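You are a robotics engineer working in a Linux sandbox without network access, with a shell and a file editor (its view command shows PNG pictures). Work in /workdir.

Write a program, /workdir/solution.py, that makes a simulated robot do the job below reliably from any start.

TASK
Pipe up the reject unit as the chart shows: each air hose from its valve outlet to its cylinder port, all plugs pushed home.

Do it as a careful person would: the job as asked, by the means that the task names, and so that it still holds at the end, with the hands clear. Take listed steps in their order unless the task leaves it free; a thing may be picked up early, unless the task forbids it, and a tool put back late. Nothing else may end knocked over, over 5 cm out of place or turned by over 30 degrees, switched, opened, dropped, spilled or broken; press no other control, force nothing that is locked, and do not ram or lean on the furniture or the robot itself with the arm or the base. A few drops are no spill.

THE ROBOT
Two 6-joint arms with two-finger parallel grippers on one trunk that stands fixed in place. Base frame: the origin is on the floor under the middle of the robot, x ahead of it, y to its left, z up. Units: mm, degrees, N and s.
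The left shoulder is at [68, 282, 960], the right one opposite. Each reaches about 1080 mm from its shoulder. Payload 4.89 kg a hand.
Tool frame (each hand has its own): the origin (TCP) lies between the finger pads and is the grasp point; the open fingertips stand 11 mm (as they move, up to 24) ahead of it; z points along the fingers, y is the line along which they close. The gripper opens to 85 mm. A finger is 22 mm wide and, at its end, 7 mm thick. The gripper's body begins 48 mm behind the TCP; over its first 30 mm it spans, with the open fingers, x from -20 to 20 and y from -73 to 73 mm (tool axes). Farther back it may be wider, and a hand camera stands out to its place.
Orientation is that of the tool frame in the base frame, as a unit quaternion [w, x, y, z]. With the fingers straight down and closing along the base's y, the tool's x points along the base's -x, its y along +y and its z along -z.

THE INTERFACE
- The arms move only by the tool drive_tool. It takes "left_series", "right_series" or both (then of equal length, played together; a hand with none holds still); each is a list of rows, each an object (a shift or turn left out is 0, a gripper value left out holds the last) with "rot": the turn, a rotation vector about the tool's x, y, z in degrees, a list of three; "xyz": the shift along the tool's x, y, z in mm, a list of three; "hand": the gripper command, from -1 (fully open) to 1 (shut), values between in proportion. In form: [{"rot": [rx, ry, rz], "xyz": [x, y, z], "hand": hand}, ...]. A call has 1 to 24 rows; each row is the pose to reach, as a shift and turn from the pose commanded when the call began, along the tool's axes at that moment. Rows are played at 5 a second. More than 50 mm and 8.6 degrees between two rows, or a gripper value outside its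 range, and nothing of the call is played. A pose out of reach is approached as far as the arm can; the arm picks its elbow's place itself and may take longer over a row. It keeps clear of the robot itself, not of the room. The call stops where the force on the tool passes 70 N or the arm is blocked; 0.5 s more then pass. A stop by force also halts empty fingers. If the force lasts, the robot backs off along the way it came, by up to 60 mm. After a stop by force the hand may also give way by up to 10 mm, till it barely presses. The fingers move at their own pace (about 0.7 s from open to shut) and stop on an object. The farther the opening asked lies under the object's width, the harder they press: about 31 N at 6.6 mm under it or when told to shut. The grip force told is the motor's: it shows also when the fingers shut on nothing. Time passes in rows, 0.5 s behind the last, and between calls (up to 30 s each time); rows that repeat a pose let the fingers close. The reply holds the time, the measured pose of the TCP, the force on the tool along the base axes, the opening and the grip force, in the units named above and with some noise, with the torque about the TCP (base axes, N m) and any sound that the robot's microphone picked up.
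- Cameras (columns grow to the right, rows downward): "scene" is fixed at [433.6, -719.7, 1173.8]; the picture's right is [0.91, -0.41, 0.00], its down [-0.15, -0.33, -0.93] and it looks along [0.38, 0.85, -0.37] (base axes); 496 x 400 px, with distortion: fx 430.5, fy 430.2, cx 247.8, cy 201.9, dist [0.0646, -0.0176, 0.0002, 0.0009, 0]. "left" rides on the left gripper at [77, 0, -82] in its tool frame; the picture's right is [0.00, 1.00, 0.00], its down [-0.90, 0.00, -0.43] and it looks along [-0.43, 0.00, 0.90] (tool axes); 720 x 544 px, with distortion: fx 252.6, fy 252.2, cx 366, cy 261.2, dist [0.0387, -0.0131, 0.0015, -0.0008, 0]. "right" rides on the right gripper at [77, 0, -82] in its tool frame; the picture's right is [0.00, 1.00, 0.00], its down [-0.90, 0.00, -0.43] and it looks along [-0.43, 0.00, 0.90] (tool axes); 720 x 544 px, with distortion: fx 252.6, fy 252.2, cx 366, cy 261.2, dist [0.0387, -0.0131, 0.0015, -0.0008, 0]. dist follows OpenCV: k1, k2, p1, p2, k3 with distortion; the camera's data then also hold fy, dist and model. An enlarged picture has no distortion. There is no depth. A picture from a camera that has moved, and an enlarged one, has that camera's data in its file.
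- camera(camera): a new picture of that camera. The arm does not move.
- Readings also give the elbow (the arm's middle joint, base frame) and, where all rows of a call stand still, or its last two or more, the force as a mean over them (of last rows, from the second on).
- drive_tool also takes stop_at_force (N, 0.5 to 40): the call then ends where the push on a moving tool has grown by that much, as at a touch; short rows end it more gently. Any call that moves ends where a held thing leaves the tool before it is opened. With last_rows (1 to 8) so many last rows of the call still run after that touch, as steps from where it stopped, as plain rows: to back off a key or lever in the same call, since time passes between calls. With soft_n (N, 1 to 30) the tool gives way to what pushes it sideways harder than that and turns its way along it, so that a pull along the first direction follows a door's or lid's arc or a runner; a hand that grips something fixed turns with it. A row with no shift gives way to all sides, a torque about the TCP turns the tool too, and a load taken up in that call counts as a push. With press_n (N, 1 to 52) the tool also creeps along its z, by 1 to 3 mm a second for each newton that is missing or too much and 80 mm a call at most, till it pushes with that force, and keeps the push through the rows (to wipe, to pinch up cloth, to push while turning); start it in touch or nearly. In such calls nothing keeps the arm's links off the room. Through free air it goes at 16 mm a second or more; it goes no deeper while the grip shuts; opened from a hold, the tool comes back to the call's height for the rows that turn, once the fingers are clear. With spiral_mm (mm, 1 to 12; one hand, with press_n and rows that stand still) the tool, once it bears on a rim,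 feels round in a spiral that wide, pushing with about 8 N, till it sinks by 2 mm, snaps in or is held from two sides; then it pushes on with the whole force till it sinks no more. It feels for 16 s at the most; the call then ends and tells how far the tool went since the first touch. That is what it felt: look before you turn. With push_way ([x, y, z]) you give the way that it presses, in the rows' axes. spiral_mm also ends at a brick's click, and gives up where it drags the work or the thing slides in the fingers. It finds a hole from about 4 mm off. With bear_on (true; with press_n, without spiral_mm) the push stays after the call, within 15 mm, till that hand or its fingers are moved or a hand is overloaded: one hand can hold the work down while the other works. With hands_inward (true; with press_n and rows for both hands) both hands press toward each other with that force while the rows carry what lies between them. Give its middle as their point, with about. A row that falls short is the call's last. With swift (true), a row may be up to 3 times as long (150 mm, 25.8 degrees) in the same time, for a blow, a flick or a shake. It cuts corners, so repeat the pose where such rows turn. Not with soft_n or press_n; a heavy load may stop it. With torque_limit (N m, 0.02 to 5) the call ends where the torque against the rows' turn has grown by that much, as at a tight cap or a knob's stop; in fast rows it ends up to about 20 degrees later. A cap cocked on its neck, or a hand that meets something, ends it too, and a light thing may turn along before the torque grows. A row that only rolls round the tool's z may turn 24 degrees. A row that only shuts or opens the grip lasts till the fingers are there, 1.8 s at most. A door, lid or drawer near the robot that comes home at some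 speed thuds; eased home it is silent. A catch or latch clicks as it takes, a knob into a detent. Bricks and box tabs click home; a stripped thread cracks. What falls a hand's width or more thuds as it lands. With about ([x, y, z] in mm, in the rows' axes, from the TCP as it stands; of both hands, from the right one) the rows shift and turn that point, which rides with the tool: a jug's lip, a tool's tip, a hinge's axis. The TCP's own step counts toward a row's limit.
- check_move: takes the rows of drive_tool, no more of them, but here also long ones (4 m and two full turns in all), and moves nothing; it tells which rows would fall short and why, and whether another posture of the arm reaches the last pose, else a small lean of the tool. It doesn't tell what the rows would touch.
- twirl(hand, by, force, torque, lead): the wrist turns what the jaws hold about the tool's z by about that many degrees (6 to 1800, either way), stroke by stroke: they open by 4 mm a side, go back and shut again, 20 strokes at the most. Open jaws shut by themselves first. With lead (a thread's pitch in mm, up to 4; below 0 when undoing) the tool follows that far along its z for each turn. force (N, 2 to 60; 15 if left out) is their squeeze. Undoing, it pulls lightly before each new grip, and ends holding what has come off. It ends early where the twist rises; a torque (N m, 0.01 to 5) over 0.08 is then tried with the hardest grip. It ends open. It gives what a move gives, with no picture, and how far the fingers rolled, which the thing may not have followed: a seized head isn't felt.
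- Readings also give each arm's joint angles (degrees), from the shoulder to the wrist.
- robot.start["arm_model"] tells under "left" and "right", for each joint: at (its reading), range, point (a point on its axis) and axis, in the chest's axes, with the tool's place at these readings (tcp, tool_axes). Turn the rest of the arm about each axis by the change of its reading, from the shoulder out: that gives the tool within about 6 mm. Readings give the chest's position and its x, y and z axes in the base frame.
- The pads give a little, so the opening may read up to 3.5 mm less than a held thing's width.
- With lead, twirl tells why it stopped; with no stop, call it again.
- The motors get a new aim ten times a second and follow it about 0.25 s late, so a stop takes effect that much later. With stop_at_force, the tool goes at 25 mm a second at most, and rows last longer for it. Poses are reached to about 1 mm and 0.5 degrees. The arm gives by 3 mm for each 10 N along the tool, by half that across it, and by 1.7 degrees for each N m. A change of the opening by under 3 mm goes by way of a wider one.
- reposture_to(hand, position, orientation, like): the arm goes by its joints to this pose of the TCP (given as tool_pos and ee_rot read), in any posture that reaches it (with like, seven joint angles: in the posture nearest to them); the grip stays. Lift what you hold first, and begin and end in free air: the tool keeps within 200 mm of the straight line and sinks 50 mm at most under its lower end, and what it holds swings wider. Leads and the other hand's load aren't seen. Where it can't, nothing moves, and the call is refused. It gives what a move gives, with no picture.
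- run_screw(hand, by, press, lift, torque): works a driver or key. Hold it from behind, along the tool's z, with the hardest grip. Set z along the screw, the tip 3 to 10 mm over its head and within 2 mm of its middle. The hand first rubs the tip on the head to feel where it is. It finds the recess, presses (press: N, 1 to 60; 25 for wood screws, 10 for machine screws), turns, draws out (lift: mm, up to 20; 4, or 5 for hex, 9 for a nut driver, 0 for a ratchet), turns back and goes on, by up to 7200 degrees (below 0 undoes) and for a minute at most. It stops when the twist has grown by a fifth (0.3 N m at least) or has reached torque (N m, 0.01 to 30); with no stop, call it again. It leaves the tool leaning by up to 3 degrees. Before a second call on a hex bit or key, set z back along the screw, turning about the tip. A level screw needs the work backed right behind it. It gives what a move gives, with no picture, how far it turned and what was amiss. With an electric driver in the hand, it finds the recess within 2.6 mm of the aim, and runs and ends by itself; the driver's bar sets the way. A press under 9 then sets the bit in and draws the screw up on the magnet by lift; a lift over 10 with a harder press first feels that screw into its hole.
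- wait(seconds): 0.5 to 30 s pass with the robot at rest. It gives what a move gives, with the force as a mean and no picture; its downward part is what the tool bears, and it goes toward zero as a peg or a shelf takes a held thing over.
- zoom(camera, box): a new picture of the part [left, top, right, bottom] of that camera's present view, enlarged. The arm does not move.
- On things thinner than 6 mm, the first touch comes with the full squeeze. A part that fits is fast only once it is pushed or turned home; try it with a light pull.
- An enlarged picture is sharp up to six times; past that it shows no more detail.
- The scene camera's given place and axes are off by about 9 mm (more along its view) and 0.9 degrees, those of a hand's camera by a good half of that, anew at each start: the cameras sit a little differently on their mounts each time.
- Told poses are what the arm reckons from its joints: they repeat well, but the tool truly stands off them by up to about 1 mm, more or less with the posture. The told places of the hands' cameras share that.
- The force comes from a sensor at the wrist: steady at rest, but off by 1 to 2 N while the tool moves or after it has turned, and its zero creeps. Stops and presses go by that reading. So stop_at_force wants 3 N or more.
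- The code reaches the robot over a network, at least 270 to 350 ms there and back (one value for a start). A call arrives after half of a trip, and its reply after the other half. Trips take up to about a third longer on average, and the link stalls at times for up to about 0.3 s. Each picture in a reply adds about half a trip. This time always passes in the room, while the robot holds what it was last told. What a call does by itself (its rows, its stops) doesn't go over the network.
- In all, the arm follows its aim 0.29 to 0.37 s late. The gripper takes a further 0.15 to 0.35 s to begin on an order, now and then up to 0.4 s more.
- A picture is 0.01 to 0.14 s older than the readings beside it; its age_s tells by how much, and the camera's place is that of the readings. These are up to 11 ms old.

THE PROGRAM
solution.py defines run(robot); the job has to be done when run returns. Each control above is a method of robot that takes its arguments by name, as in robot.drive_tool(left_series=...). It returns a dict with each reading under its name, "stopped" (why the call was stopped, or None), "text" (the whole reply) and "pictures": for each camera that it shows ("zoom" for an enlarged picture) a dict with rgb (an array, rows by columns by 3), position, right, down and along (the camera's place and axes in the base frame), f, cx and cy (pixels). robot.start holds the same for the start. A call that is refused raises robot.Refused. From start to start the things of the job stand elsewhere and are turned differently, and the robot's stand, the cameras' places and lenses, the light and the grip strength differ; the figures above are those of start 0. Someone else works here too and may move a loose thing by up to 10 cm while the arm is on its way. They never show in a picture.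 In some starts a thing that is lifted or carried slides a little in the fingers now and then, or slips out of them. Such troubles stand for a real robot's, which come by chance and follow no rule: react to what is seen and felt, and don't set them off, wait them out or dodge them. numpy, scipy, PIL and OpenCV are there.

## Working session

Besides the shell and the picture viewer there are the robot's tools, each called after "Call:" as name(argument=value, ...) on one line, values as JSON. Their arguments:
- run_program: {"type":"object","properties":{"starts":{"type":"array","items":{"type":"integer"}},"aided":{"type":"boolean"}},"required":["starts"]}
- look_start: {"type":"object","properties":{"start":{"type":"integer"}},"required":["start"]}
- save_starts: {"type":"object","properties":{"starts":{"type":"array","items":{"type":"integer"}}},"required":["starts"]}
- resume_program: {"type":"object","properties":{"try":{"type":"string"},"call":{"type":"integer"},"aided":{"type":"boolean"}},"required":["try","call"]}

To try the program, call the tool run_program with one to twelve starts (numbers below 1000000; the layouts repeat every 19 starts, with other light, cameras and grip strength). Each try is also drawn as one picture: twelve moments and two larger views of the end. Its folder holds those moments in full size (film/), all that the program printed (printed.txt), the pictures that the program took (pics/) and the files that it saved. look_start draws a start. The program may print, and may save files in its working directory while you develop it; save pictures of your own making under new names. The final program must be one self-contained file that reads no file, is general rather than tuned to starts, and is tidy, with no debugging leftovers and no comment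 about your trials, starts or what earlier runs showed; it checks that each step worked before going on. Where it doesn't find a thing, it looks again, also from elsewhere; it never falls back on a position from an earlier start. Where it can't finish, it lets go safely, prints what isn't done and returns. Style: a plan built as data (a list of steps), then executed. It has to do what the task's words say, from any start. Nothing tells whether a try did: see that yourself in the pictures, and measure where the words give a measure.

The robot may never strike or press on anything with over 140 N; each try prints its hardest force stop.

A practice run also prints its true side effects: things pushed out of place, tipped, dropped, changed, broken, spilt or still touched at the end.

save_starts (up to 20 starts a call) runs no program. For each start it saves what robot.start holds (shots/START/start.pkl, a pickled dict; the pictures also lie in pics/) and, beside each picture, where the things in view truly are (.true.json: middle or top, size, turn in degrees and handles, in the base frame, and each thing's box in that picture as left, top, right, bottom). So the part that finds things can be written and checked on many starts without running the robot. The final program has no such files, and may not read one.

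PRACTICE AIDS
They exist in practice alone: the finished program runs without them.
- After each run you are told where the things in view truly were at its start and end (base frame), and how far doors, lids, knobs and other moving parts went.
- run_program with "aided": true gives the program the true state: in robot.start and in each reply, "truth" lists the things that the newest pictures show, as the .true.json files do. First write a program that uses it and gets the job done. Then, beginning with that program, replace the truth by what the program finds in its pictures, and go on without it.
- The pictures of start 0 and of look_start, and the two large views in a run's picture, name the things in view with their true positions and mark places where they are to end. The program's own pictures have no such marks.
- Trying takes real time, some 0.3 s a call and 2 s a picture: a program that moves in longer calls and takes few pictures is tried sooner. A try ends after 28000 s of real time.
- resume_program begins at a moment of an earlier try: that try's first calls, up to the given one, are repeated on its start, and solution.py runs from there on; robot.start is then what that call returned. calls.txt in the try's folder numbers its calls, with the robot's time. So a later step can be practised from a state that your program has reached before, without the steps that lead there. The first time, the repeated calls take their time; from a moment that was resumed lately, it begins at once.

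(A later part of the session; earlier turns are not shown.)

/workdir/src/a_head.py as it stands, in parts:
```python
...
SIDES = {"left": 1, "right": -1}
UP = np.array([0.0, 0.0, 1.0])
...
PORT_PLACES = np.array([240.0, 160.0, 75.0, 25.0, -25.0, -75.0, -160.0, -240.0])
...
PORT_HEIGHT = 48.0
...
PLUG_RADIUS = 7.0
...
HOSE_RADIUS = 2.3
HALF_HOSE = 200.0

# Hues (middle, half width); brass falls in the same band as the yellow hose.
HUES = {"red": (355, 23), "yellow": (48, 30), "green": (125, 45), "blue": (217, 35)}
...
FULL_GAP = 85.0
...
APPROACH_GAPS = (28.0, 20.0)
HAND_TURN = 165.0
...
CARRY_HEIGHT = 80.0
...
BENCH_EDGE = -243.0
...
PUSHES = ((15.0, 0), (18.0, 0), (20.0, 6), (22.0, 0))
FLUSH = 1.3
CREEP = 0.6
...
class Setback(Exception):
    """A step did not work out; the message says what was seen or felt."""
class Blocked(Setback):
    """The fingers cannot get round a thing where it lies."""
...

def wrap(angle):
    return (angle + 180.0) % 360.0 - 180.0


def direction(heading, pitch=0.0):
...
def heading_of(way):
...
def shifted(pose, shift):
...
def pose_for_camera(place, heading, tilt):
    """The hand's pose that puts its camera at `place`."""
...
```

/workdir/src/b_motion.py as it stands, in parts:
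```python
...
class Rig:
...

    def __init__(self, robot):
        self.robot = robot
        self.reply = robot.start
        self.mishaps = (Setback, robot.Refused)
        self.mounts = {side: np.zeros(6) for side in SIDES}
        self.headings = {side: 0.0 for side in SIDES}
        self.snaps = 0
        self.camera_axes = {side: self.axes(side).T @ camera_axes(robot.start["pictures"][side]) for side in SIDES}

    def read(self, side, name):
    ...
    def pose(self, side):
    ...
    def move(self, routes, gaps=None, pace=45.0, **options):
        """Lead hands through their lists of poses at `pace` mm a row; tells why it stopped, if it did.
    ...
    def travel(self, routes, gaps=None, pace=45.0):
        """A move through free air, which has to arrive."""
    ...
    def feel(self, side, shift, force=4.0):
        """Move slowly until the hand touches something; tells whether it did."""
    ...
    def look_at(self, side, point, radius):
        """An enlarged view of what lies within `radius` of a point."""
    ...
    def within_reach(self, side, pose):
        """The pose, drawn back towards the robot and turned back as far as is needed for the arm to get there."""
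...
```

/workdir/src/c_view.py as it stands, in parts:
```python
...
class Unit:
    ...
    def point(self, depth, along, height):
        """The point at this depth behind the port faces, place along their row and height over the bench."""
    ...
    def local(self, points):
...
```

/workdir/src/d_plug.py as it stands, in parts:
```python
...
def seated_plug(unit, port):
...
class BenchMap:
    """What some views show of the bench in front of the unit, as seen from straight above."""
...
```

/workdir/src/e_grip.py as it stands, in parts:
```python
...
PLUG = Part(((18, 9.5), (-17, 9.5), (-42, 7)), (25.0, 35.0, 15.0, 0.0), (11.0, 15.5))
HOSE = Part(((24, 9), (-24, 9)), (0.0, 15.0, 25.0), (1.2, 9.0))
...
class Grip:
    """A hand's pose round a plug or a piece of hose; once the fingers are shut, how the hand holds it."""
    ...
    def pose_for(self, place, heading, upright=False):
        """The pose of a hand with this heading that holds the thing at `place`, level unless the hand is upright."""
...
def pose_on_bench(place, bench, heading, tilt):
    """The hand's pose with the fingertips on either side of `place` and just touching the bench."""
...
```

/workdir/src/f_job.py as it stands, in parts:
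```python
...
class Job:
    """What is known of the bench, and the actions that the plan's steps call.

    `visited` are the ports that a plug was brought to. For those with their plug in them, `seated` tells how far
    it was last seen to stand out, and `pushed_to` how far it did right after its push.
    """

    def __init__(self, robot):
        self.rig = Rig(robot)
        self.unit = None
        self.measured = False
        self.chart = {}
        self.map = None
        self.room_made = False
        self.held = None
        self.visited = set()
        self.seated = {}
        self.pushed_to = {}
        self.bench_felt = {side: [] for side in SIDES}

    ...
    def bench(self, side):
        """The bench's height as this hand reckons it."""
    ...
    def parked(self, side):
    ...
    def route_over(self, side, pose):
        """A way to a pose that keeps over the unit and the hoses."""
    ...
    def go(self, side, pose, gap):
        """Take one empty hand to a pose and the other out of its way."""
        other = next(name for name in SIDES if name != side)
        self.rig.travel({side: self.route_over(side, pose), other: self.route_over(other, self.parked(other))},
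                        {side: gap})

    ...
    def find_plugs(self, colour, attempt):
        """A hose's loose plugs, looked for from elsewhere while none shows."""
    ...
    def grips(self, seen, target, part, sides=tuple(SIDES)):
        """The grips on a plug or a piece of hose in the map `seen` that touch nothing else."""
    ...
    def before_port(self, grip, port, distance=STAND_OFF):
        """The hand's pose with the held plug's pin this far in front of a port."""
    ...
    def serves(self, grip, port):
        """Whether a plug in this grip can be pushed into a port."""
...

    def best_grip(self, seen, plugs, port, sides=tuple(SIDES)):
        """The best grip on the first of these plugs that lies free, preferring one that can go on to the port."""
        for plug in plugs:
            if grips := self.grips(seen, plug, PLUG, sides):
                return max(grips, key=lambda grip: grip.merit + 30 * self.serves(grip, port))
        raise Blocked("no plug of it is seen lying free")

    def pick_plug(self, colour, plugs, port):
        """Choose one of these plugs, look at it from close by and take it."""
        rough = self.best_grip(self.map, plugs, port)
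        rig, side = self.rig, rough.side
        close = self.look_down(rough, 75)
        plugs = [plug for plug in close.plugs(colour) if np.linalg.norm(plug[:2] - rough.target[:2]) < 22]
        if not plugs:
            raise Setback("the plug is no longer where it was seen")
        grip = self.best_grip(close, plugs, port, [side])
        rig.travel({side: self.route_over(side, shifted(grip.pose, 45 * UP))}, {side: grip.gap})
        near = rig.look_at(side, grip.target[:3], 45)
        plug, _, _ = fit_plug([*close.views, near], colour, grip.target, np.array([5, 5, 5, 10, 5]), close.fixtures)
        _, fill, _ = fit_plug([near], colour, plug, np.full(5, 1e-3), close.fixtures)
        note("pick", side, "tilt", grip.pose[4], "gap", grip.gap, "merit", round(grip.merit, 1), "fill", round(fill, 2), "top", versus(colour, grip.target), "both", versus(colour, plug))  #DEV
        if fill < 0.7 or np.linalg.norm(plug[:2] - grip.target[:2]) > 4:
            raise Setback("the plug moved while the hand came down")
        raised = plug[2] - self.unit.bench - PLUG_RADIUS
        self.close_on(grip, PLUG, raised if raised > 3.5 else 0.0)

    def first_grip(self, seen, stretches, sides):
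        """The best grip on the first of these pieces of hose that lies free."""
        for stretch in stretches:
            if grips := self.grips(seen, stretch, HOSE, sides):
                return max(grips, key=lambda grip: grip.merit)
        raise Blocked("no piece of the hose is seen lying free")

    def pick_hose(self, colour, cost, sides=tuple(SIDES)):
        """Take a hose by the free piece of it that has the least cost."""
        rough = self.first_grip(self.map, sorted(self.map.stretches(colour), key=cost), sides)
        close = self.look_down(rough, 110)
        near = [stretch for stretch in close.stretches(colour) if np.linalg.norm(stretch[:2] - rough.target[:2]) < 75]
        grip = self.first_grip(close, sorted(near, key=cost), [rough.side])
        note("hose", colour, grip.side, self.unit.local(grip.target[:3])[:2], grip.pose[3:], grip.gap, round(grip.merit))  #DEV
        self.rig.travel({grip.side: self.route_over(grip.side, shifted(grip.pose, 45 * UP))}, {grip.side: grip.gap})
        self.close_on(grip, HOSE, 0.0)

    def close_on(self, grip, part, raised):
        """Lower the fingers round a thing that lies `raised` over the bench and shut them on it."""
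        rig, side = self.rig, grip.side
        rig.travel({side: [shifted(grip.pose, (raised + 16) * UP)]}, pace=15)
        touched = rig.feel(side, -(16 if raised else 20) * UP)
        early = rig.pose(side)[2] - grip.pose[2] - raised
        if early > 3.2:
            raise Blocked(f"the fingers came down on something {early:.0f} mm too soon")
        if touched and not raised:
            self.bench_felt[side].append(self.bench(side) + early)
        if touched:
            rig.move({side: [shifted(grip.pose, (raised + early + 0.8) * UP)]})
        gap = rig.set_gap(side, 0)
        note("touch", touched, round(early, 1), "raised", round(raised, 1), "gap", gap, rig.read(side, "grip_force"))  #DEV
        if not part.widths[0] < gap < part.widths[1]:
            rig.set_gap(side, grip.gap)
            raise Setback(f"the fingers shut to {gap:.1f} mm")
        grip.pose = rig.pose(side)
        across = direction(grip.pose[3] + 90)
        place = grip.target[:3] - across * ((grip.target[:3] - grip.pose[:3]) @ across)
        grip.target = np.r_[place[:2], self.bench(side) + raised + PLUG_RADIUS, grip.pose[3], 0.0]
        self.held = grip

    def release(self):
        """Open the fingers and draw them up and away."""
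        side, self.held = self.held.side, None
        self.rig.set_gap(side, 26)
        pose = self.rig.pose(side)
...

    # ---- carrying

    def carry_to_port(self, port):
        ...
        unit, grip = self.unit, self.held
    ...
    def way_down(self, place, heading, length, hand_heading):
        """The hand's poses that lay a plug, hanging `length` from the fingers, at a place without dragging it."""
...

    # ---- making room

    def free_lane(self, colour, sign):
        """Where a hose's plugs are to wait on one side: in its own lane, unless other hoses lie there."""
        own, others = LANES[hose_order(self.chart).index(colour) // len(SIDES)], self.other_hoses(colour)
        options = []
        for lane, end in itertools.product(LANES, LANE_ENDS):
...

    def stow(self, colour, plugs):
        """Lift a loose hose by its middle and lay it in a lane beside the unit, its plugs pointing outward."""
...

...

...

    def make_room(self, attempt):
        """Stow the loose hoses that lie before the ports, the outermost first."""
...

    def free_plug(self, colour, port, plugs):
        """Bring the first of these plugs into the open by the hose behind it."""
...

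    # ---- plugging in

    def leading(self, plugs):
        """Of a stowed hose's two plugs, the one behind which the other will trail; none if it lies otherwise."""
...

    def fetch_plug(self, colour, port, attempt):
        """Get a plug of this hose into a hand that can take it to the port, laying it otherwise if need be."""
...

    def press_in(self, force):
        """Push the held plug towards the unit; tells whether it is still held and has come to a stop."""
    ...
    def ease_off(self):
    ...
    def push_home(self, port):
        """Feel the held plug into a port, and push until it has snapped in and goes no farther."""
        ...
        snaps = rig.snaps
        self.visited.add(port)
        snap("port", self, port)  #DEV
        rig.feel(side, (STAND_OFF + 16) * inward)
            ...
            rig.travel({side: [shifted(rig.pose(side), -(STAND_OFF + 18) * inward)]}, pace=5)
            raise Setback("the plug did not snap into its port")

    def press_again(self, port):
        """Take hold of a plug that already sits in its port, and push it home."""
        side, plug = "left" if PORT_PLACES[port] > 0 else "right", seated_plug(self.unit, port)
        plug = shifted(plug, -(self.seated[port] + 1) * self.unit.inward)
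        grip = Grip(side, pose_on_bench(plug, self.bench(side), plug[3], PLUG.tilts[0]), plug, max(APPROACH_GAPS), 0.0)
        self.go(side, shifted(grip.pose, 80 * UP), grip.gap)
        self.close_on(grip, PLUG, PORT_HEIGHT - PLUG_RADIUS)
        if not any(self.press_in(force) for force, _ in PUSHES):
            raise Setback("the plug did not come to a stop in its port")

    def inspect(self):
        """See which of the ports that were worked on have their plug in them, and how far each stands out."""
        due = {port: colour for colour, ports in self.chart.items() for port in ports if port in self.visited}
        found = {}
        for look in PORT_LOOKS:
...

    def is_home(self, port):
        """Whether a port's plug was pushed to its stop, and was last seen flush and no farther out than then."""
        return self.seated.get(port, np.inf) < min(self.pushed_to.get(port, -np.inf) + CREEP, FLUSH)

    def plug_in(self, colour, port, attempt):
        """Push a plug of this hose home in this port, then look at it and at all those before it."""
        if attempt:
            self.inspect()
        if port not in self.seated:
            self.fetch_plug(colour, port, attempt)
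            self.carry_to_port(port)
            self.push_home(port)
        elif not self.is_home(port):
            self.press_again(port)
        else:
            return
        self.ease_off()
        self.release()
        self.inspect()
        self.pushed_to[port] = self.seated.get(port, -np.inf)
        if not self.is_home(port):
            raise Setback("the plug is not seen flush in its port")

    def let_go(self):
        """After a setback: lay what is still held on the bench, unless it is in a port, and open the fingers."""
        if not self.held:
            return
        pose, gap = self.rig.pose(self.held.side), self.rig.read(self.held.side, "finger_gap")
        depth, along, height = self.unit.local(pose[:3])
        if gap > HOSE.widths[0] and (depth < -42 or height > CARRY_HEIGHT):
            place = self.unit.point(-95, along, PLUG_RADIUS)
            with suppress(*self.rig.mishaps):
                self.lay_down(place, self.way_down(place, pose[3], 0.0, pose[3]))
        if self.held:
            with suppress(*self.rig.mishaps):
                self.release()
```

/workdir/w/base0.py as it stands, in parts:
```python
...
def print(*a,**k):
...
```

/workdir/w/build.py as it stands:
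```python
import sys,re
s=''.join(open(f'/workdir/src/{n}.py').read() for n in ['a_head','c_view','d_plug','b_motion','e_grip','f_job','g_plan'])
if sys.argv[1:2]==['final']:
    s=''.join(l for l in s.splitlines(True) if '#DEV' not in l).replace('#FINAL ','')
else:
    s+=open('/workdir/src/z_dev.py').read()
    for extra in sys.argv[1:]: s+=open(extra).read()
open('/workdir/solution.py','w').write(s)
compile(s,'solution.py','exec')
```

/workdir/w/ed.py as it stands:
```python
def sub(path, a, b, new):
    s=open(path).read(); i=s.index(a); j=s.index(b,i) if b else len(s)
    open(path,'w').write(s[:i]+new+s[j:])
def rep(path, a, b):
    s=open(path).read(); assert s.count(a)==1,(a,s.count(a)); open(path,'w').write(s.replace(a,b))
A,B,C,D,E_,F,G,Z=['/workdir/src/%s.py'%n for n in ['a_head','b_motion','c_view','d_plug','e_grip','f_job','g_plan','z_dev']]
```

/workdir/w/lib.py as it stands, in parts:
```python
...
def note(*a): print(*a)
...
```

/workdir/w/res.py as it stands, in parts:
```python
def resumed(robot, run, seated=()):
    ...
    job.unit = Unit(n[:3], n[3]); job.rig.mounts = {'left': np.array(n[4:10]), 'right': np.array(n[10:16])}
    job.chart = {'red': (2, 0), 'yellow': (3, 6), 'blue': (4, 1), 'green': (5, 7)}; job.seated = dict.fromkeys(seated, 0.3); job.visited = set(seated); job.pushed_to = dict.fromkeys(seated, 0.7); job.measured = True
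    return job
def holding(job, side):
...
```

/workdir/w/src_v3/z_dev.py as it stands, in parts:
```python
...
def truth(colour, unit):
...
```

View /workdir/w/m.png

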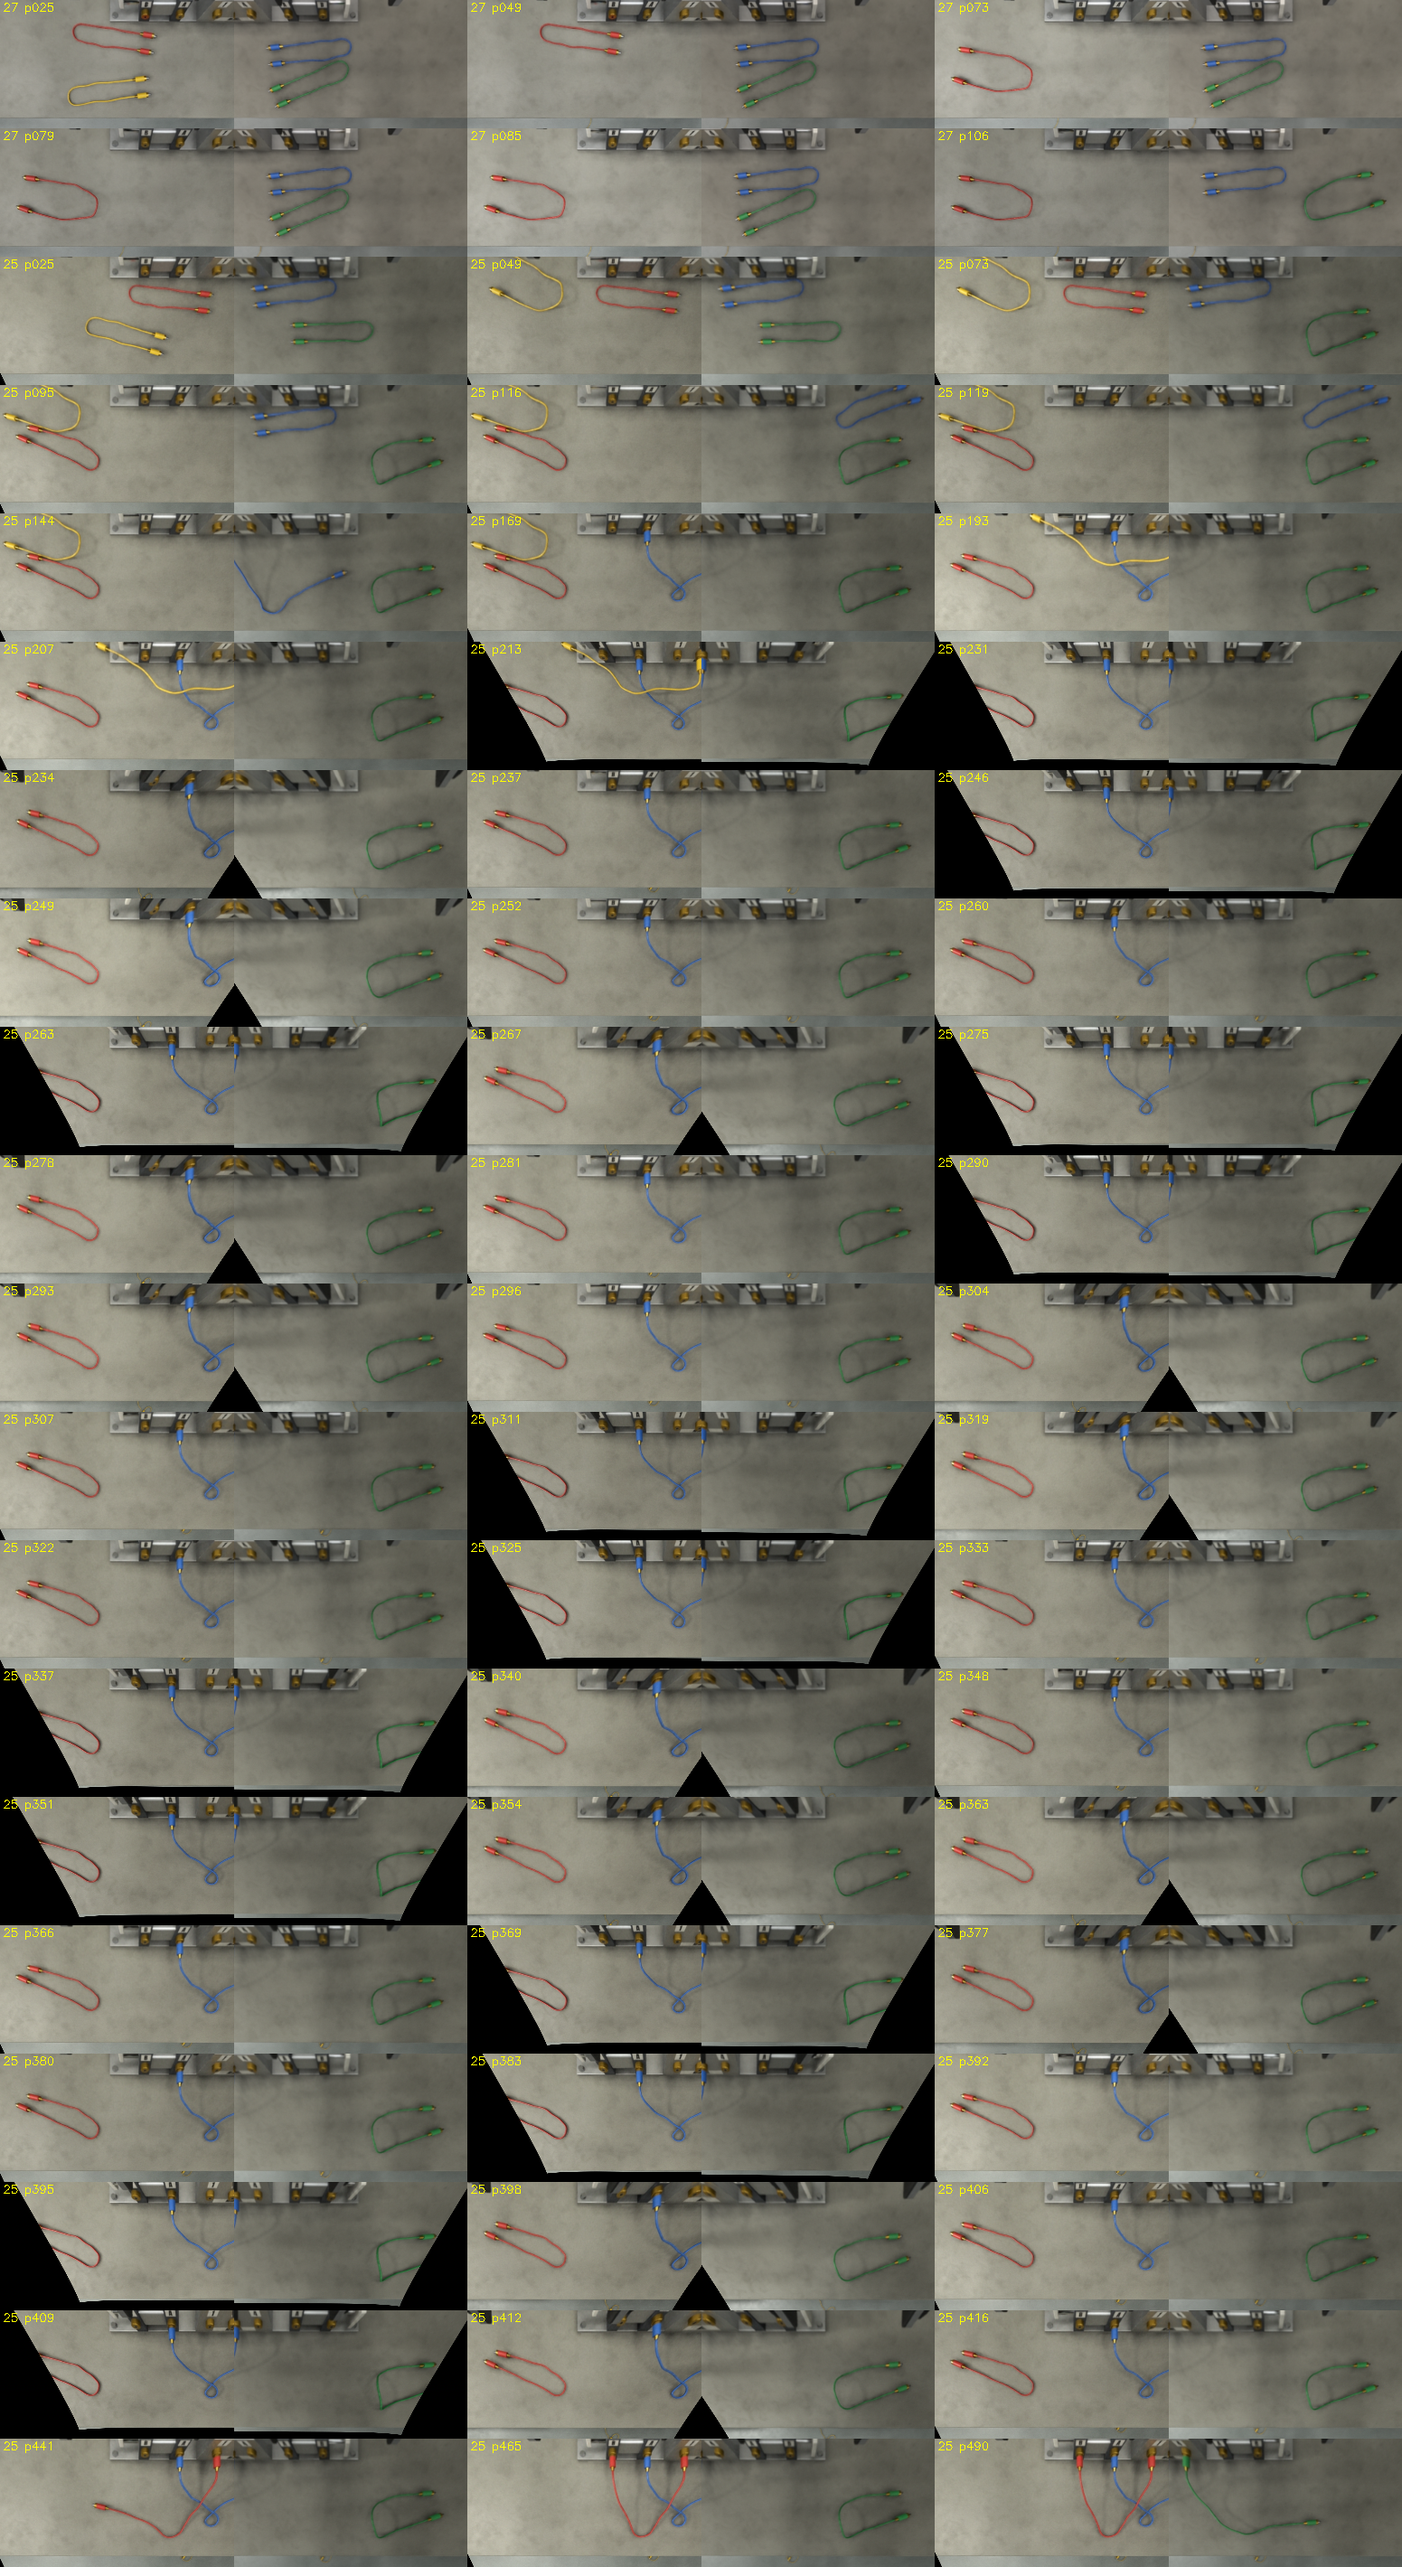

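```bash
cd /workdir && ls runs | sed 's/_start.*//' | uniq -c | tr '\n' ' '; cat > w/trail.py <<'E'
import sys,glob,re
for run in sys.argv[1:]:
  for d in sorted(glob.glob('/workdir/runs/%s_start*'%run),key=lambda d:int(d.split('start')[1])):
    try: L=open(d+'/log.txt').read().splitlines()
    except: continue
    out=[];last={};done=set()
    for l in L:
        m=re.search(r'\] survey (\w+) .* T(.*)',l)
        if not m: continue
        T=[tuple(map(int,t)) for t in re.findall(r'\((-?\d+) (-?\d+) (-?\d+) h(-?\d+)',m.group(2))]
        c=m.group(1)
        if len(T)==2 and all(t[2]<30 for t in T): last[c]=T
        elif any(t[2]>40 for t in T) and c not in done and c in last:
            done.add(c); t=[t for t in T if t[2]<40]
            out.append('%s %s>%s'%(c[0],'/'.join('%d,%d'%(x[0],abs(x[1])) for x in last[c]),'%d,%d,h%d'%(t[0][0],abs(t[0][1]),t[0][3]*(1 if t[0][1]>0 else -1)) if t else '?'))
    print(d.split('/')[-1].replace('start',''),' | '.join(out))
E
echo; python3 w/trail.py 015 016 017 018 019 020 021 022 023 | grep '>'
```

```text
      1 002       1 003       1 004       1 005       1 006      10 007       1 008       1 009       1 010       1 011       1 012       1 013       2 014       6 015       1 016       1 017      12 018       1 019       1 020       1 021       1 022       8 023       1 024 
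023_20 b 4,454/-7,553>-83,347,h99 | y 42,530/-18,563>-84,330,h70 | r -73,539/-154,554>-253,103,h95 | g -55,530/-138,561>-115,371,h72
023_21 b 70,523/37,561>-80,302,h66 | y 38,538/-36,557>-84,280,h52 | r -68,524/-158,556>-158,378,h91 | g -53,503/-158,530>-151,394,h92
023_22 b 56,536/-30,539>-102,336,h76 | y 57,537/-41,566>-107,377,h90 | r -35,495/-118,566>-154,292,h61 | g -50,533/-126,561>-136,376,h79
023_25 b 65,529/28,565>-92,280,h69 | y 94,565/-15,590>56,352,h-117 | r -46,529/-72,558>-110,355,h76 | g -76,511/-138,534>-153,381,h84
023_27 b 43,529/-41,519>-85,332,h69 | r -62,536/-142,553>-146,382,h85 | g -47,540/-128,555>-154,383,h85
023_29 b 44,550/13,570>-83,297,h67 | y 9,587/-33,594>-116,306,h75 | r -66,529/-138,559>-137,374,h80 | g -53,527/-146,560>-145,375,h89
023_33 b 50,536/-20,560>-81,318,h68 | y 53,533/-18,558>-111,322,h81 | r -78,572/-130,563>-148,359,h82 | g -93,550/-174,547>-124,368,h74
023_36 b 52,540/-46,555>-82,333,h69 | y 19,581/-29,590>-99,321,h73 | r -89,539/-160,558>-183,358,h87 | g -78,538/-171,551>-138,373,h86
```

```bash
cd /workdir && sed -n 5,10p runs/023_start27/log.txt | cut -c1-250; sed -n 26,40p runs/023_start27/calls.txt | cut -c1-120; grep -n -B3 -A8 'survey red' runs/023_start20/log.txt | grep -v '!! F1' | cut -c1-200 | head -40
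```

```text
[21 t27 p025] room ['T(-66 235 9 h-100 t90) (-23 227 9 h-100 t90)', 'T(-181 242 9 h-83 t90) (-138 247 9 h-83 t90)', 'T(-204 -130 9 h113 t90) (-163 -113 9 h113 t90)', 'T(-99 -115 9 h97 t90) (-55 -109 9 h97 t90)']
[23 t32 p028] hose yellow left [-187.9  439.4] [5.8 0. ] 28.0 32
[28 t43 p028] touch True 1.0 raised 0.0 gap 3.1 41.7
[28 t43 p028] stow yellow -170 321 [-115.  520.] 165 200
[28 t43 p028] route [0. 0. 0. 0. 0. 0. 0.]
[35 t70 p028] !! F2 thud, thud, thud None
26 39.6 s drive_tool
27 40.9 s drive_tool
28 42.9 s drive_tool
29 48.3 s drive_tool
30 53.8 s drive_tool
31 59.2 s drive_tool
32 62.2 s drive_tool
33 64.0 s drive_tool
34 65.8 s drive_tool
35 70.2 s drive_tool
36 74.6 s drive_tool
37 75.0 s camera
38 75.5 s camera
39 79.1 s drive_tool
40 79.5 s zoom
56-[184 t453 p223] felt [-4.5  0.2 -0.8]
57-[185 t458 p223] press [-14.2   1.3   1.4] [ 840.1 -159.6  807.3] True 4
58-[191 t466 p232] shortfalls {1: (0.6), 3: (0.5), 4: (0.4), 6: (0.4)}
59:[194 t470 p235] survey red [([-73., 538.,  94.]), ([-155.,  553.,   72.])] T(-73 539 7 h95 t90) (-154 554 7 h72 t90)
60-[198 t482 p240] pick left tilt 25.0 gap 28.0 merit 36.1 fill 0.96 top (-0.4 0.2 -0.2 h-1 p-0/0) both (-0.1 0.1 -0.8 h-1 p5/0)
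61-[202 t491 p240] touch True 0.1 raised 0.0 gap 14.1 26.0
62-[205 t501 p247] in hand (1.2 -0.2 0.8 h-0 p0/0)
63-[206 t505 p247] felt [-4.7 -0.1 -0.6]
64-[207 t509 p247] press [-14.6   2.    1.8] [839.4  75.7 807.7] True 5
65-[213 t518 p256] shortfalls {1: (0.6), 2: (0.7), 3: (0.6), 4: (0.4), 6: (0.5)}
66:[216 t522 p259] survey red [] T(-13 74 48 h0 t91) (-253 103 -183 h95 t3)
67:[219 t527 p262] survey red [] T(-13 74 48 h0 t91) (-253 103 -183 h95 t3)
68:[222 t533 p266] survey red [] T(-13 74 48 h0 t91) (-253 103 -183 h95 t3)
69-[222 t533 p266] blocked no plug of it is seen lying free
70-[224 t540 p268] hose red left [-227.6   88.1] [-10.5   0. ] 28.0 36
71-[229 t551 p268] touch True -0.1 raised 0.0 gap 2.9 26.1
72-[229 t551 p268] route [0. 0. 0. 0. 0.]
73:[237 t569 p282] survey red [([-83., -18., -85.])] T(-14 74 48 h0 t89) (-82 -25 7 h-84 t90)
74-[237 t569 p282] blocked no plug of it is seen lying free
75-[239 t577 p284] hose red left [-144.3  124.6] [-49.5   0. ] 28.0 34
76-[242 t585 p284] SETBACK plug the red hose into its cylinder port the fingers came down on something 4 mm too soon
77-[245 t588 p290] shortfalls {1: (0.7), 2: (0.8), 3: (0.7), 4: (0.5), 6: (0.4)}
78:[248 t593 p294] survey red [([-70., -28., -79.])] T(-14 74 48 h0 t91) (-69 -30 7 h-81 t90)
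79-[248 t593 p294] blocked no plug of it is seen lying free
80-[250 t602 p296] hose red left [-116.4  102. ] [-60.5   0. ] 20.0 23
81-[255 t614 p296] touch True 0.4 raised 0.0 gap 3.3 26.4
82-[255 t614 p296] lay [-110.  240.    7.] 60.06848815949221 138.3886078871861
83-[255 t614 p296] route [0. 0. 0. 0. 0. 0. 0.]
84:[263 t636 p310] survey red [([-100.,  247.,   32.])] T(-14 75 48 h-2 t89) (-95 248 7 h31 t90)
85-[265 t642 p312] SETBACK plug the red hose into its cylinder port the plug is no longer where it was seen
86-[268 t648 p315] shortfalls {1: (0.6), 2: (1.2), 3: (0.6), 4: (0.4), 6: (0.3)}
87:[271 t652 p318] survey red [([-47., 259.,  18.])] T(-14 75 48 h-2 t90) (-46 258 7 h19 t90)
88-[275 t662 p323] pick left tilt 25.0 gap 28.0 merit 36.1 fill 0.99 top (0.1 0.9 -0.2 h0 p-0/0) both (0.3 0.8 -0.5 h1 p4/0)
89-[279 t672 p323] touch True 0.2 raised 0.0 gap 14.1 25.9
90-[281 t674 p329] in hand (-0.6 -0.2 -0.2 h1 p0/1)
91-[282 t678 p329] felt [-6.2 -0.  -0.6]
92-[283 t682 p329] press [-12.6   0.7   2.5] [838.6 240.5 807.8] True 6
93-[289 t691 p337] shortfalls {0: (0.2), 1: (0.6), 2: (1.3), 3: (0.6), 4: (0.3), 6: (0.5)}
94-[292 t695 p341] shortfalls {0: (0.3), 1: (0.5), 2: (1.4), 3: (0.7), 4: (0.4), 6: (0.4)}
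95-[296 t707 p341] touch False 0.1 raised 41.0 gap 14.1 25.3
```

```bash
cd /workdir && cat > w/x1.py <<'E'

def _run(robot):
    job = resumed(robot, '023_start27')
    rig, unit = job.rig, job.unit
    def show(tag):
        robot.camera(camera='scene')
        note(tag, unit.local(rig.pose('left')[:3]).round(), round(rig.pose('left')[3]), truth('yellow', unit))
    grip = holding(job, 'left')
    lane = np.r_[unit.point(-115, 520, 7), unit.heading + 80, 0]
    down = job.way_down(lane[:3], lane[3], 200, 165)
    here = rig.pose('left')
    rise = np.r_[unit.point(-130, 245, 0)[:2], down[0][2]] - here[:3]
    up = [shifted(here, 25 * UP), shifted(here, rise * (0.3, 0.3, 0.6)), shifted(here, rise)]
    rig.travel({'left': [*up, *down[:2]]}, pace=22)
    for k in range(6): show('hang')
    for a, b in zip(down[1:], down[2:]):
        for t in np.linspace(0, 1, 8)[1:]:
            rig.move({'left': [a + t * (b - a)]}, pace=11); show('down')
E
python3 w/build.py w/res.py w/x1.py
```

```text
(no output)
```

Call:
resume_program(try="023_start27", call=28, aided=true)

```text
start 27: the program ran to its end; ended at 90 s after 37 calls; force stops 0; side effects: yellow hose is still touched; picture: runs/025_start27/film.png
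truly, at the start (base frame, mm): red air hose middle [838.0, 294.0, 743.0]; red hose plug middle [797.0, 185.0, 747.0], turned 170.0 degrees; red hose plug middle [840.0, 177.0, 747.0], turned 170.0 degrees; yellow air hose middle [689.0, 308.0, 743.0]; yellow hose plug middle [682.0, 192.0, 747.0], turned -173.0 degrees; yellow hose plug middle [725.0, 197.0, 747.0], turned -173.0 degrees; blue air hose middle [801.0, -275.0, 743.0]; blue hose plug middle [764.0, -165.0, 747.0], turned 7.0 degrees; blue hose plug middle [808.0, -159.0, 747.0], turned 7.0 degrees; green air hose middle [724.0, -276.0, 743.0]; green hose plug middle [659.0, -180.0, 747.0], turned 23.0 degrees; green hose plug middle [700.0, -163.0, 747.0], turned 23.0 degrees
truly, at the end (base frame, mm): red air hose middle [838.0, 294.0, 743.0]; red hose plug middle [797.0, 185.0, 747.0], turned 170.0 degrees; red hose plug middle [840.0, 177.0, 747.0], turned 170.0 degrees; yellow air hose middle [740.0, 387.0, 747.0]; yellow hose plug middle [809.0, 484.0, 747.0], turned -16.0 degrees; yellow hose plug middle [725.0, 508.0, 747.0], turned -11.0 degrees; blue air hose middle [801.0, -275.0, 743.0]; blue hose plug middle [764.0, -165.0, 747.0], turned 7.0 degrees; blue hose plug middle [808.0, -159.0, 747.0], turned 7.0 degrees; green air hose middle [724.0, -276.0, 743.0]; green hose plug middle [659.0, -180.0, 747.0], turned 23.0 degrees; green hose plug middle [700.0, -163.0, 747.0], turned 23.0 degrees
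```

```bash
cd /workdir && cat runs/025*/log.txt | cut -c1-200
```

```text
[4 t57 p041] hang [-109.  549.  261.] 165 T(-83 536 44 h75 t4) (-129 531 45 h75 t9)
[5 t57 p042] hang [-109.  549.  261.] 165 T(-81 551 45 h73 t1) (-139 585 46 h76 t7)
[6 t57 p043] hang [-109.  549.  261.] 165 T(-87 532 45 h76 t5) (-132 526 45 h74 t11)
[7 t57 p044] hang [-109.  549.  261.] 165 T(-81 552 45 h73 t1) (-138 584 46 h76 t8)
[8 t57 p045] hang [-109.  549.  261.] 165 T(-87 534 45 h75 t4) (-133 532 44 h75 t9)
[9 t57 p046] hang [-109.  549.  261.] 165 T(-81 540 45 h73 t3) (-137 568 44 h76 t3)
[11 t62 p048] down [-112.  532.  246.] 165 T(-87 540 29 h72 t2) (-139 559 28 h77 t4)
[13 t64 p050] down [-114.  516.  229.] 165 T(-81 491 24 h84 t18) (-136 549 22 h77 t32)
[15 t66 p052] down [-117.  499.  214.] 165 T(-82 482 20 h98 t39) (-138 544 17 h77 t52)
[17 t69 p054] down [-122.  482.  198.] 165 T(-85 478 15 h88 t60) (-139 542 15 h77 t60)
[19 t71 p056] down [-124.  465.  182.] 165 T(-84 475 13 h89 t73) (-139 539 12 h76 t77)
[21 t73 p058] down [-126.  448.  166.] 165 T(-85 473 9 h87 t88) (-139 537 10 h76 t85)
[23 t76 p060] down [-130.  431.  151.] 165 T(-81 482 9 h92 t90) (-139 537 9 h76 t90)
[25 t78 p062] down [-131.  421.  135.] 165 T(-79 486 9 h94 t90) (-140 537 9 h76 t90)
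[27 t80 p064] down [-133.  412.  119.] 165 T(-81 486 9 h94 t90) (-139 537 9 h76 t90)
[29 t82 p066] down [-136.  402.  104.] 165 T(-82 486 9 h94 t90) (-139 537 9 h76 t90)
[31 t84 p068] down [-136.  391.   88.] 165 T(-54 541 9 h74 t90) (-134 566 9 h75 t90)
[33 t86 p070] down [-138.  383.   72.] 165 T(-53 542 9 h76 t90) (-134 566 9 h75 t90)
[35 t87 p072] down [-141.  371.   56.] 165 T(-53 538 9 h74 t90) (-135 564 9 h79 t90)
[37 t89 p074] down [-141.  363.   42.] 165 T(-54 534 9 h74 t90) (-138 558 9 h79 t90)
[37 t89 p074] real 154 cpu 1
```

```bash
cd /workdir && cp -r src w/src_v4 && cat > w/t9.py <<'E'
exec(open('/workdir/w/ed.py').read())
rep(A,'''HALF_HOSE = 200.0
''','''HALF_HOSE = 200.0
HANGING_HOSE = 440.0
''')
rep(A,'''def wrap(angle):''','''def other_side(side):
    return next(name for name in SIDES if name != side)


def side_of(along):
    return "left" if along > 0 else "right"


def wrap(angle):''')
rep(F,'''        other = next(name for name in SIDES if name != side)
''','''        other = other_side(side)
''')
# only grips that serve the port
sub(F,'''    def best_grip(self, seen, plugs''','''    def pick_plug(''','''    def plug_grip(self, seen, plugs, port, sides=tuple(SIDES)):
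        """The best grip that can go on to the port, on the first of these plugs that lies free."""
        for plug in plugs:
            if grips := [grip for grip in self.grips(seen, plug, PLUG, sides) if self.serves(grip, port)]:
                return max(grips, key=lambda grip: grip.merit)
        raise Blocked("no plug of it is seen lying free")

''')
s=open(F).read().replace('self.best_grip','self.plug_grip').replace('first_grip','hose_grip');open(F,'w').write(s)
rep(F,'''    def close_on(self, grip, part, raised):''','''    def pick_seated(self, port):
        """Take hold of the plug that sits in a port."""
        side, plug = side_of(PORT_PLACES[port]), seated_plug(self.unit, port)
        plug = shifted(plug, -(self.seated[port] + 1) * self.unit.inward)
        grip = Grip(side, pose_on_bench(plug, self.bench(side), plug[3], PLUG.tilts[0]), plug, max(APPROACH_GAPS), 0.0)
        self.go(side, shifted(grip.pose, 80 * UP), grip.gap)
        self.close_on(grip, PLUG, PORT_HEIGHT - PLUG_RADIUS)

    def close_on(self, grip, part, raised):''')
sub(F,'''    # ---- carrying''','''    def free_lane(''','''    # ---- making room

    def other_hoses(self, colour):
        return np.vstack([self.map.hose(name) for name in HUES if name != colour])

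''')
sub(F,'''    def stow(self''','''    def make_room(''','''    def lay_in_lane(self, lift_over, lane, leg, heading):
        """Lift the held hose till its plugs hang over a place, then land them in a lane and lay it out behind them."""
        rig, grip = self.rig, self.held
        way, hang = direction(lane[3]), min(leg, HALF_HOSE + 30)
        arc = ((0.2 * hang, hang + CARRY_HEIGHT), (0.15 * leg, 1.1 * hang + 30), (-0.45 * leg, 0.55 * hang + 16),
               (-0.8 * leg, 16))
        way_down = [grip.pose_for(lane[:3] + out * way + up * UP, heading, upright=True) for out, up in arc]
        here, (depth, along, _) = rig.pose(grip.side), self.unit.local(lift_over)
        rise = np.r_[self.unit.point(np.clip(depth, -130, -90), along, 0)[:2], way_down[0][2]] - here[:3]
        way_up = [shifted(here, 25 * UP), shifted(here, rise * (0.3, 0.3, 0.6)), shifted(here, rise)]
        for route, pace in ((way_up + way_down[:2], 22), (way_down[2:], 8)):
            rig.travel({grip.side: [rig.within_reach(grip.side, pose) for pose in route]}, pace=pace)
        rig.feel(grip.side, -15 * UP)

    def near_edge(self, colour):
        """Whether the free hand's camera sees the held hose at the bench's front edge, from where it could fall."""
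        rig, unit, sign, watcher = self.rig, self.unit, SIDES[self.held.side], other_side(self.held.side)
        along = unit.local(rig.pose(self.held.side)[:3])[1]
        post = pose_for_camera(unit.point(BENCH_EDGE, along - 330 * sign, 330), unit.heading + 75 * sign, 35)
        rig.travel({watcher: [post]}, {watcher: FULL_GAP})
        seen = BenchMap([rig.look_at(watcher, unit.point(BENCH_EDGE + 60, along, 0), 170)], unit, self.seated)
        rig.travel({watcher: [self.parked(watcher)]})
        note("edge", np.sort(unit.local(seen.hose(colour))[:, 0])[20:21], truth(colour, unit))  #DEV
        return np.sum(unit.local(seen.hose(colour))[:, 0] < BENCH_EDGE + 25) > 20

    def stow(self, colour, plugs):
        """Lift a loose hose by its middle and lay it in a lane beside the unit, its plugs pointing outward."""
        hose = self.map.hose(colour)
        if not len(hose):
            raise Setback(f"the {colour} hose is not in sight")
        depth, along, _ = self.unit.local(hose.mean(axis=0))
        lane = self.free_lane(colour, np.copysign(1, along))
        ends = np.array([plug[:3] for plug in plugs] or [self.unit.point(depth, 0, PLUG_RADIUS)])

        def short_leg(stretch):
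            return np.linalg.norm(ends - stretch[:3], axis=1).min()

        self.pick_hose(colour, lambda stretch: abs(stretch[3]) / 8 - short_leg(stretch), side_of(along))
        target, lift_over = self.held.target, ends.mean(axis=0)
        long_leg = HALF_HOSE + (max(abs(short_leg(target) - HALF_HOSE) - 15, 0) if plugs else 0)
        across = np.copysign(90, wrap(target[3] - heading_of(lift_over - target[:3])))
        heading = np.clip(lane[3] + across, -HAND_TURN, HAND_TURN)
        note("stow", colour, round(depth), round(along), self.unit.local(lane[:3])[:2], round(heading), round(long_leg))  #DEV
        for _ in range(5):
            self.lay_in_lane(lift_over, lane, long_leg, heading)
            if not self.near_edge(colour):
                break
            lift_over, lane = lane[:3] - 60 * direction(lane[3]), shifted(lane, 15 * self.unit.inward)
        self.release()

''')
rep(F,'''    def hose_grip(self, seen, stretches, sides):''','''    def hose_grip(self, seen, stretches, side):''')
rep(F,'''self.grips(seen, stretch, HOSE, sides)''','''self.grips(seen, stretch, HOSE, [side])''')
rep(F,'''def pick_hose(self, colour, cost, sides=tuple(SIDES)):''','''def pick_hose(self, colour, cost, side):''')
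rep(F,'''key=cost), sides)''','''key=cost), side)''')
rep(F,'''key=cost), [rough.side])''','''key=cost), side)''')
rep(F,'''        self.rig.travel({grip.side: self.route_over(grip.side, shifted(grip.pose, 45 * UP))}, {grip.side: grip.gap})''','''        self.rig.travel({side: self.route_over(side, shifted(grip.pose, 45 * UP))}, {side: grip.gap})''')
sub(F,'''    def free_plug(''','''    # ---- plugging in''','')
rep(F,'''    # ---- plugging in
''','''    # ---- bringing a plug to its port
''')
sub(F,'''    def fetch_plug(''','''    def press_in(''','''    def fetch_first(self, colour, port, attempt):
        """Take the leading plug of a loose hose, which is laid out anew if it does not lie ready."""
        for shifts in range(4):
            plugs = self.find_plugs(colour, attempt)
            if shifts or self.leading(plugs):
                with suppress(Blocked):
                    return self.pick_plug(colour, self.leading(plugs) + plugs, port)
                note("blocked")  #DEV
            self.stow(colour, plugs)
        raise Setback("no plug of it could be gripped")

    def fetch_second(self, colour, port, anchor, attempt):
        """Take the loose plug of a hose that is connected at `anchor`; out of reach, it is first laid elsewhere."""
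        for _ in range(3):
            plugs = self.find_plugs(colour, attempt)
            with suppress(Blocked):
                return self.pick_plug(colour, plugs, port)
            note("blocked")  #DEV
            self.lift_free(colour, anchor, plugs)
            self.push_home(anchor)
            self.leave_plug()
        raise Setback("its loose plug could not be gripped")

    def lift_free(self, colour, anchor, plugs):
        """Unplug a hose, lift it by that plug till the other hangs, land that in the open and come back to the port."""
        rig, unit, along = self.rig, self.unit, PORT_PLACES[anchor]
        others = cKDTree(np.vstack([self.other_hoses(colour), unit.origin]))
        places = [unit.point(depth, along + np.copysign(out, along), 0)
                  for depth in (-100, -75) for out in (260, 230, 290, 200)]
        landing = max(places, key=lambda place: min(others.query(place)[0], 70))
        ends = [plug[:3] for plug in plugs] or self.map.hose(colour)
        lying = max(ends, key=lambda end: np.linalg.norm(end - unit.ports[anchor]), default=landing)
        self.pick_seated(anchor)
        del self.seated[anchor]
        grip, front = self.held, unit.point(-50, along, 0)
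        note("lift", colour, unit.local(lying), unit.local(landing))  #DEV

        def lead(pace, *stations):
            route = [grip.pose_for(place + height * UP, unit.heading) for place, height in stations]
            rig.travel({grip.side: [rig.within_reach(grip.side, pose) for pose in route]}, pace=pace)
            watch(self, colour)  #DEV

        ahead = 50 * unit.inward
        rig.travel({grip.side: [self.before_port(grip, anchor)]}, pace=3)
        lead(20, (front, CARRY_HEIGHT), ((front + lying) / 2, 0.6 * HANGING_HOSE), (lying + ahead, 0.8 * HANGING_HOSE))
        lead(8, (lying + ahead, HANGING_HOSE + CARRY_HEIGHT), (landing + ahead, HANGING_HOSE + CARRY_HEIGHT))
        lead(4, (landing + ahead, HANGING_HOSE))
        lead(10, (landing + 0.65 * (front - landing), 0.7 * HANGING_HOSE), (front, 0.35 * HANGING_HOSE))
        rig.travel({grip.side: [self.before_port(grip, anchor)]}, pace=10)

    def carry_to_port(self, port):
        """Take the held plug in an arch over the hoses and down before a port; the rest of its hose trails."""
        unit, grip = self.unit, self.held
        (depth, start, _), end = unit.local(grip.target[:3]), PORT_PLACES[port]
        top = CARRY_HEIGHT + 0.25 * abs(end - start)
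        arch = ((np.clip(depth, -130, -60), 0.3, top), (-70, 0.6, top), (-50, 1.0, CARRY_HEIGHT))
        route = [grip.pose_for(unit.point(back, start + share * (end - start), height), grip.pose[3] * (1 - share))
                 for back, share, height in arch]
        self.rig.travel({grip.side: [shifted(grip.pose, 60 * UP), *route, self.before_port(grip, port)]}, pace=13)

    # ---- plugging in

''')
sub(F,'''    def press_again(''','''    def inspect(''','''    def press_again(self, port):
        """Push a plug that seems to stand out to its stop; from then on it is judged by how it looks there."""
        self.pick_seated(port)
        if not any(self.press_in(force) for force, _ in PUSHES):
            raise Setback("the plug did not come to a stop in its port")
        self.leave_plug()
        self.allowed[port] = np.clip(self.seated.get(port, 0) + CREEP, FLUSH, 2.5 * FLUSH)

    def leave_plug(self):
        self.ease_off()
        self.release()
        self.inspect()

''')
sub(F,'''    def is_home(''',None,'''    def is_home(self, port):
        """Whether a port's plug was pushed to its stop and was still flush when last seen."""
        return self.seated.get(port, np.inf) < self.allowed.get(port, -np.inf)

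    def plug_in(self, colour, port, attempt):
        """Push a plug of this hose home in this port, then look at it and at all those before it."""
        if attempt:
            self.inspect()
        if port not in self.seated:
            other_end = sum(self.chart[colour]) - port
            if other_end in self.seated:
                self.fetch_second(colour, port, other_end, attempt)
            else:
                self.fetch_first(colour, port, attempt)
            self.carry_to_port(port)
            self.push_home(port)
            self.leave_plug()
        elif not self.is_home(port):
            self.press_again(port)
        if not self.is_home(port):
            raise Setback("the plug is not seen flush in its port")

    def let_go(self):
        """After a setback: lay what is still held on the bench, unless it is in a port, and open the fingers."""
        if not self.held:
            return
        rig, grip = self.rig, self.held
        pose, gap = rig.pose(grip.side), rig.read(grip.side, "finger_gap")
        depth, along, height = self.unit.local(pose[:3])
        with suppress(*rig.mishaps):
            if gap > HOSE.widths[0] and (depth < -42 or height > CARRY_HEIGHT):
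                route = [grip.pose_for(self.unit.point(-95, along, up), pose[3]) for up in (max(height, 25), 25)]
                rig.travel({grip.side: route}, pace=12)
                rig.feel(grip.side, -17 * UP)
        with suppress(*rig.mishaps):
            self.release()
''')
rep(F,'''        self.visited.add(port)
''','''        self.allowed[port] = -np.inf
''')
rep(F,'''            raise Setback("the plug did not snap into its port")
''','''            raise Setback("the plug did not snap into its port")
        self.allowed[port] = FLUSH
''')
rep(F,'if port in self.visited}','if port in self.allowed}')
rep(F,'''        self.visited = set()
        self.seated = {}
        self.pushed_to = {}
''','''        self.seated = {}
        self.allowed = {}
''')
sub(F,'''    `visited` are''','''    """

    def __init__''','''    `seated` tells for each port with its plug in it how far that was last seen to stand out, and `allowed` for each
    port that a plug was brought to how far it may.
''')
open(Z,'a').write('''def watch(job, colour): pass
''')
E
python3 w/t9.py && cat > w/x1.py <<'E'

def watch(job, colour):
    for k in range(3):
        job.rig.robot.camera(camera='scene')
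        note('  w', job.unit.local(job.rig.pose(job.held.side)[:3]).round(), truth(colour, job.unit))
def _run(robot):
    job = resumed(robot, '023_start25', (1, 3, 4))
    job.plug_in('yellow', 6, 0)
E
sed -i 's/job.visited = set(seated); job.pushed_to = dict.fromkeys(seated, 0.7)/job.allowed = dict.fromkeys(seated, 1.3)/' w/res.py; python3 w/build.py w/res.py w/x1.py
```

```text
(no output)
```

Call:
resume_program(try="023_start25", call=154, aided=true)

```text
start 25: the program ran to its end; ended at 506 s after 60 calls; force stops 0; side effects: none; picture: runs/026_start25/film.png
truly, at the start (base frame, mm): red air hose middle [827.0, 194.0, 743.0]; red hose plug middle [790.0, 83.0, 747.0], turned 173.0 degrees; red hose plug middle [834.0, 78.0, 747.0], turned 173.0 degrees; yellow air hose middle [733.0, 312.0, 743.0]; yellow hose plug middle [680.0, 208.0, 747.0], turned 164.0 degrees; yellow hose plug middle [722.0, 196.0, 747.0], turned 164.0 degrees; blue air hose middle [843.0, -184.0, 743.0]; blue hose plug middle [805.0, -74.0, 747.0], turned 8.0 degrees; blue hose plug middle [848.0, -67.0, 747.0], turned 8.0 degrees; green air hose middle [734.0, -286.0, 743.0]; green hose plug middle [707.0, -173.0, 747.0], turned 2.0 degrees; green hose plug middle [752.0, -172.0, 747.0], turned 2.0 degrees
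truly, at the end (base frame, mm): red air hose middle [760.0, 438.0, 743.0]; red hose plug middle [816.0, 529.0, 747.0], turned -13.0 degrees; red hose plug middle [790.0, 558.0, 747.0], turned -25.0 degrees; yellow air hose middle [768.0, -67.0, 772.0]; yellow hose plug middle [850.0, -160.0, 788.0], turned -111.0 degrees; yellow hose plug middle [850.0, 25.0, 788.0], turned -90.0 degrees; blue air hose middle [763.0, 66.0, 766.0]; blue hose plug middle [849.0, -25.0, 788.0], turned -90.0 degrees; blue hose plug middle [850.0, 160.0, 788.0], turned -90.0 degrees; green air hose middle [727.0, -418.0, 752.0]; green hose plug middle [788.0, -511.0, 747.0], turned -176.0 degrees; green hose plug middle [726.0, -534.0, 747.0], turned -160.0 degrees; hose chart middle [1087.0, -23.0, 873.0], turned -90.0 degrees
```

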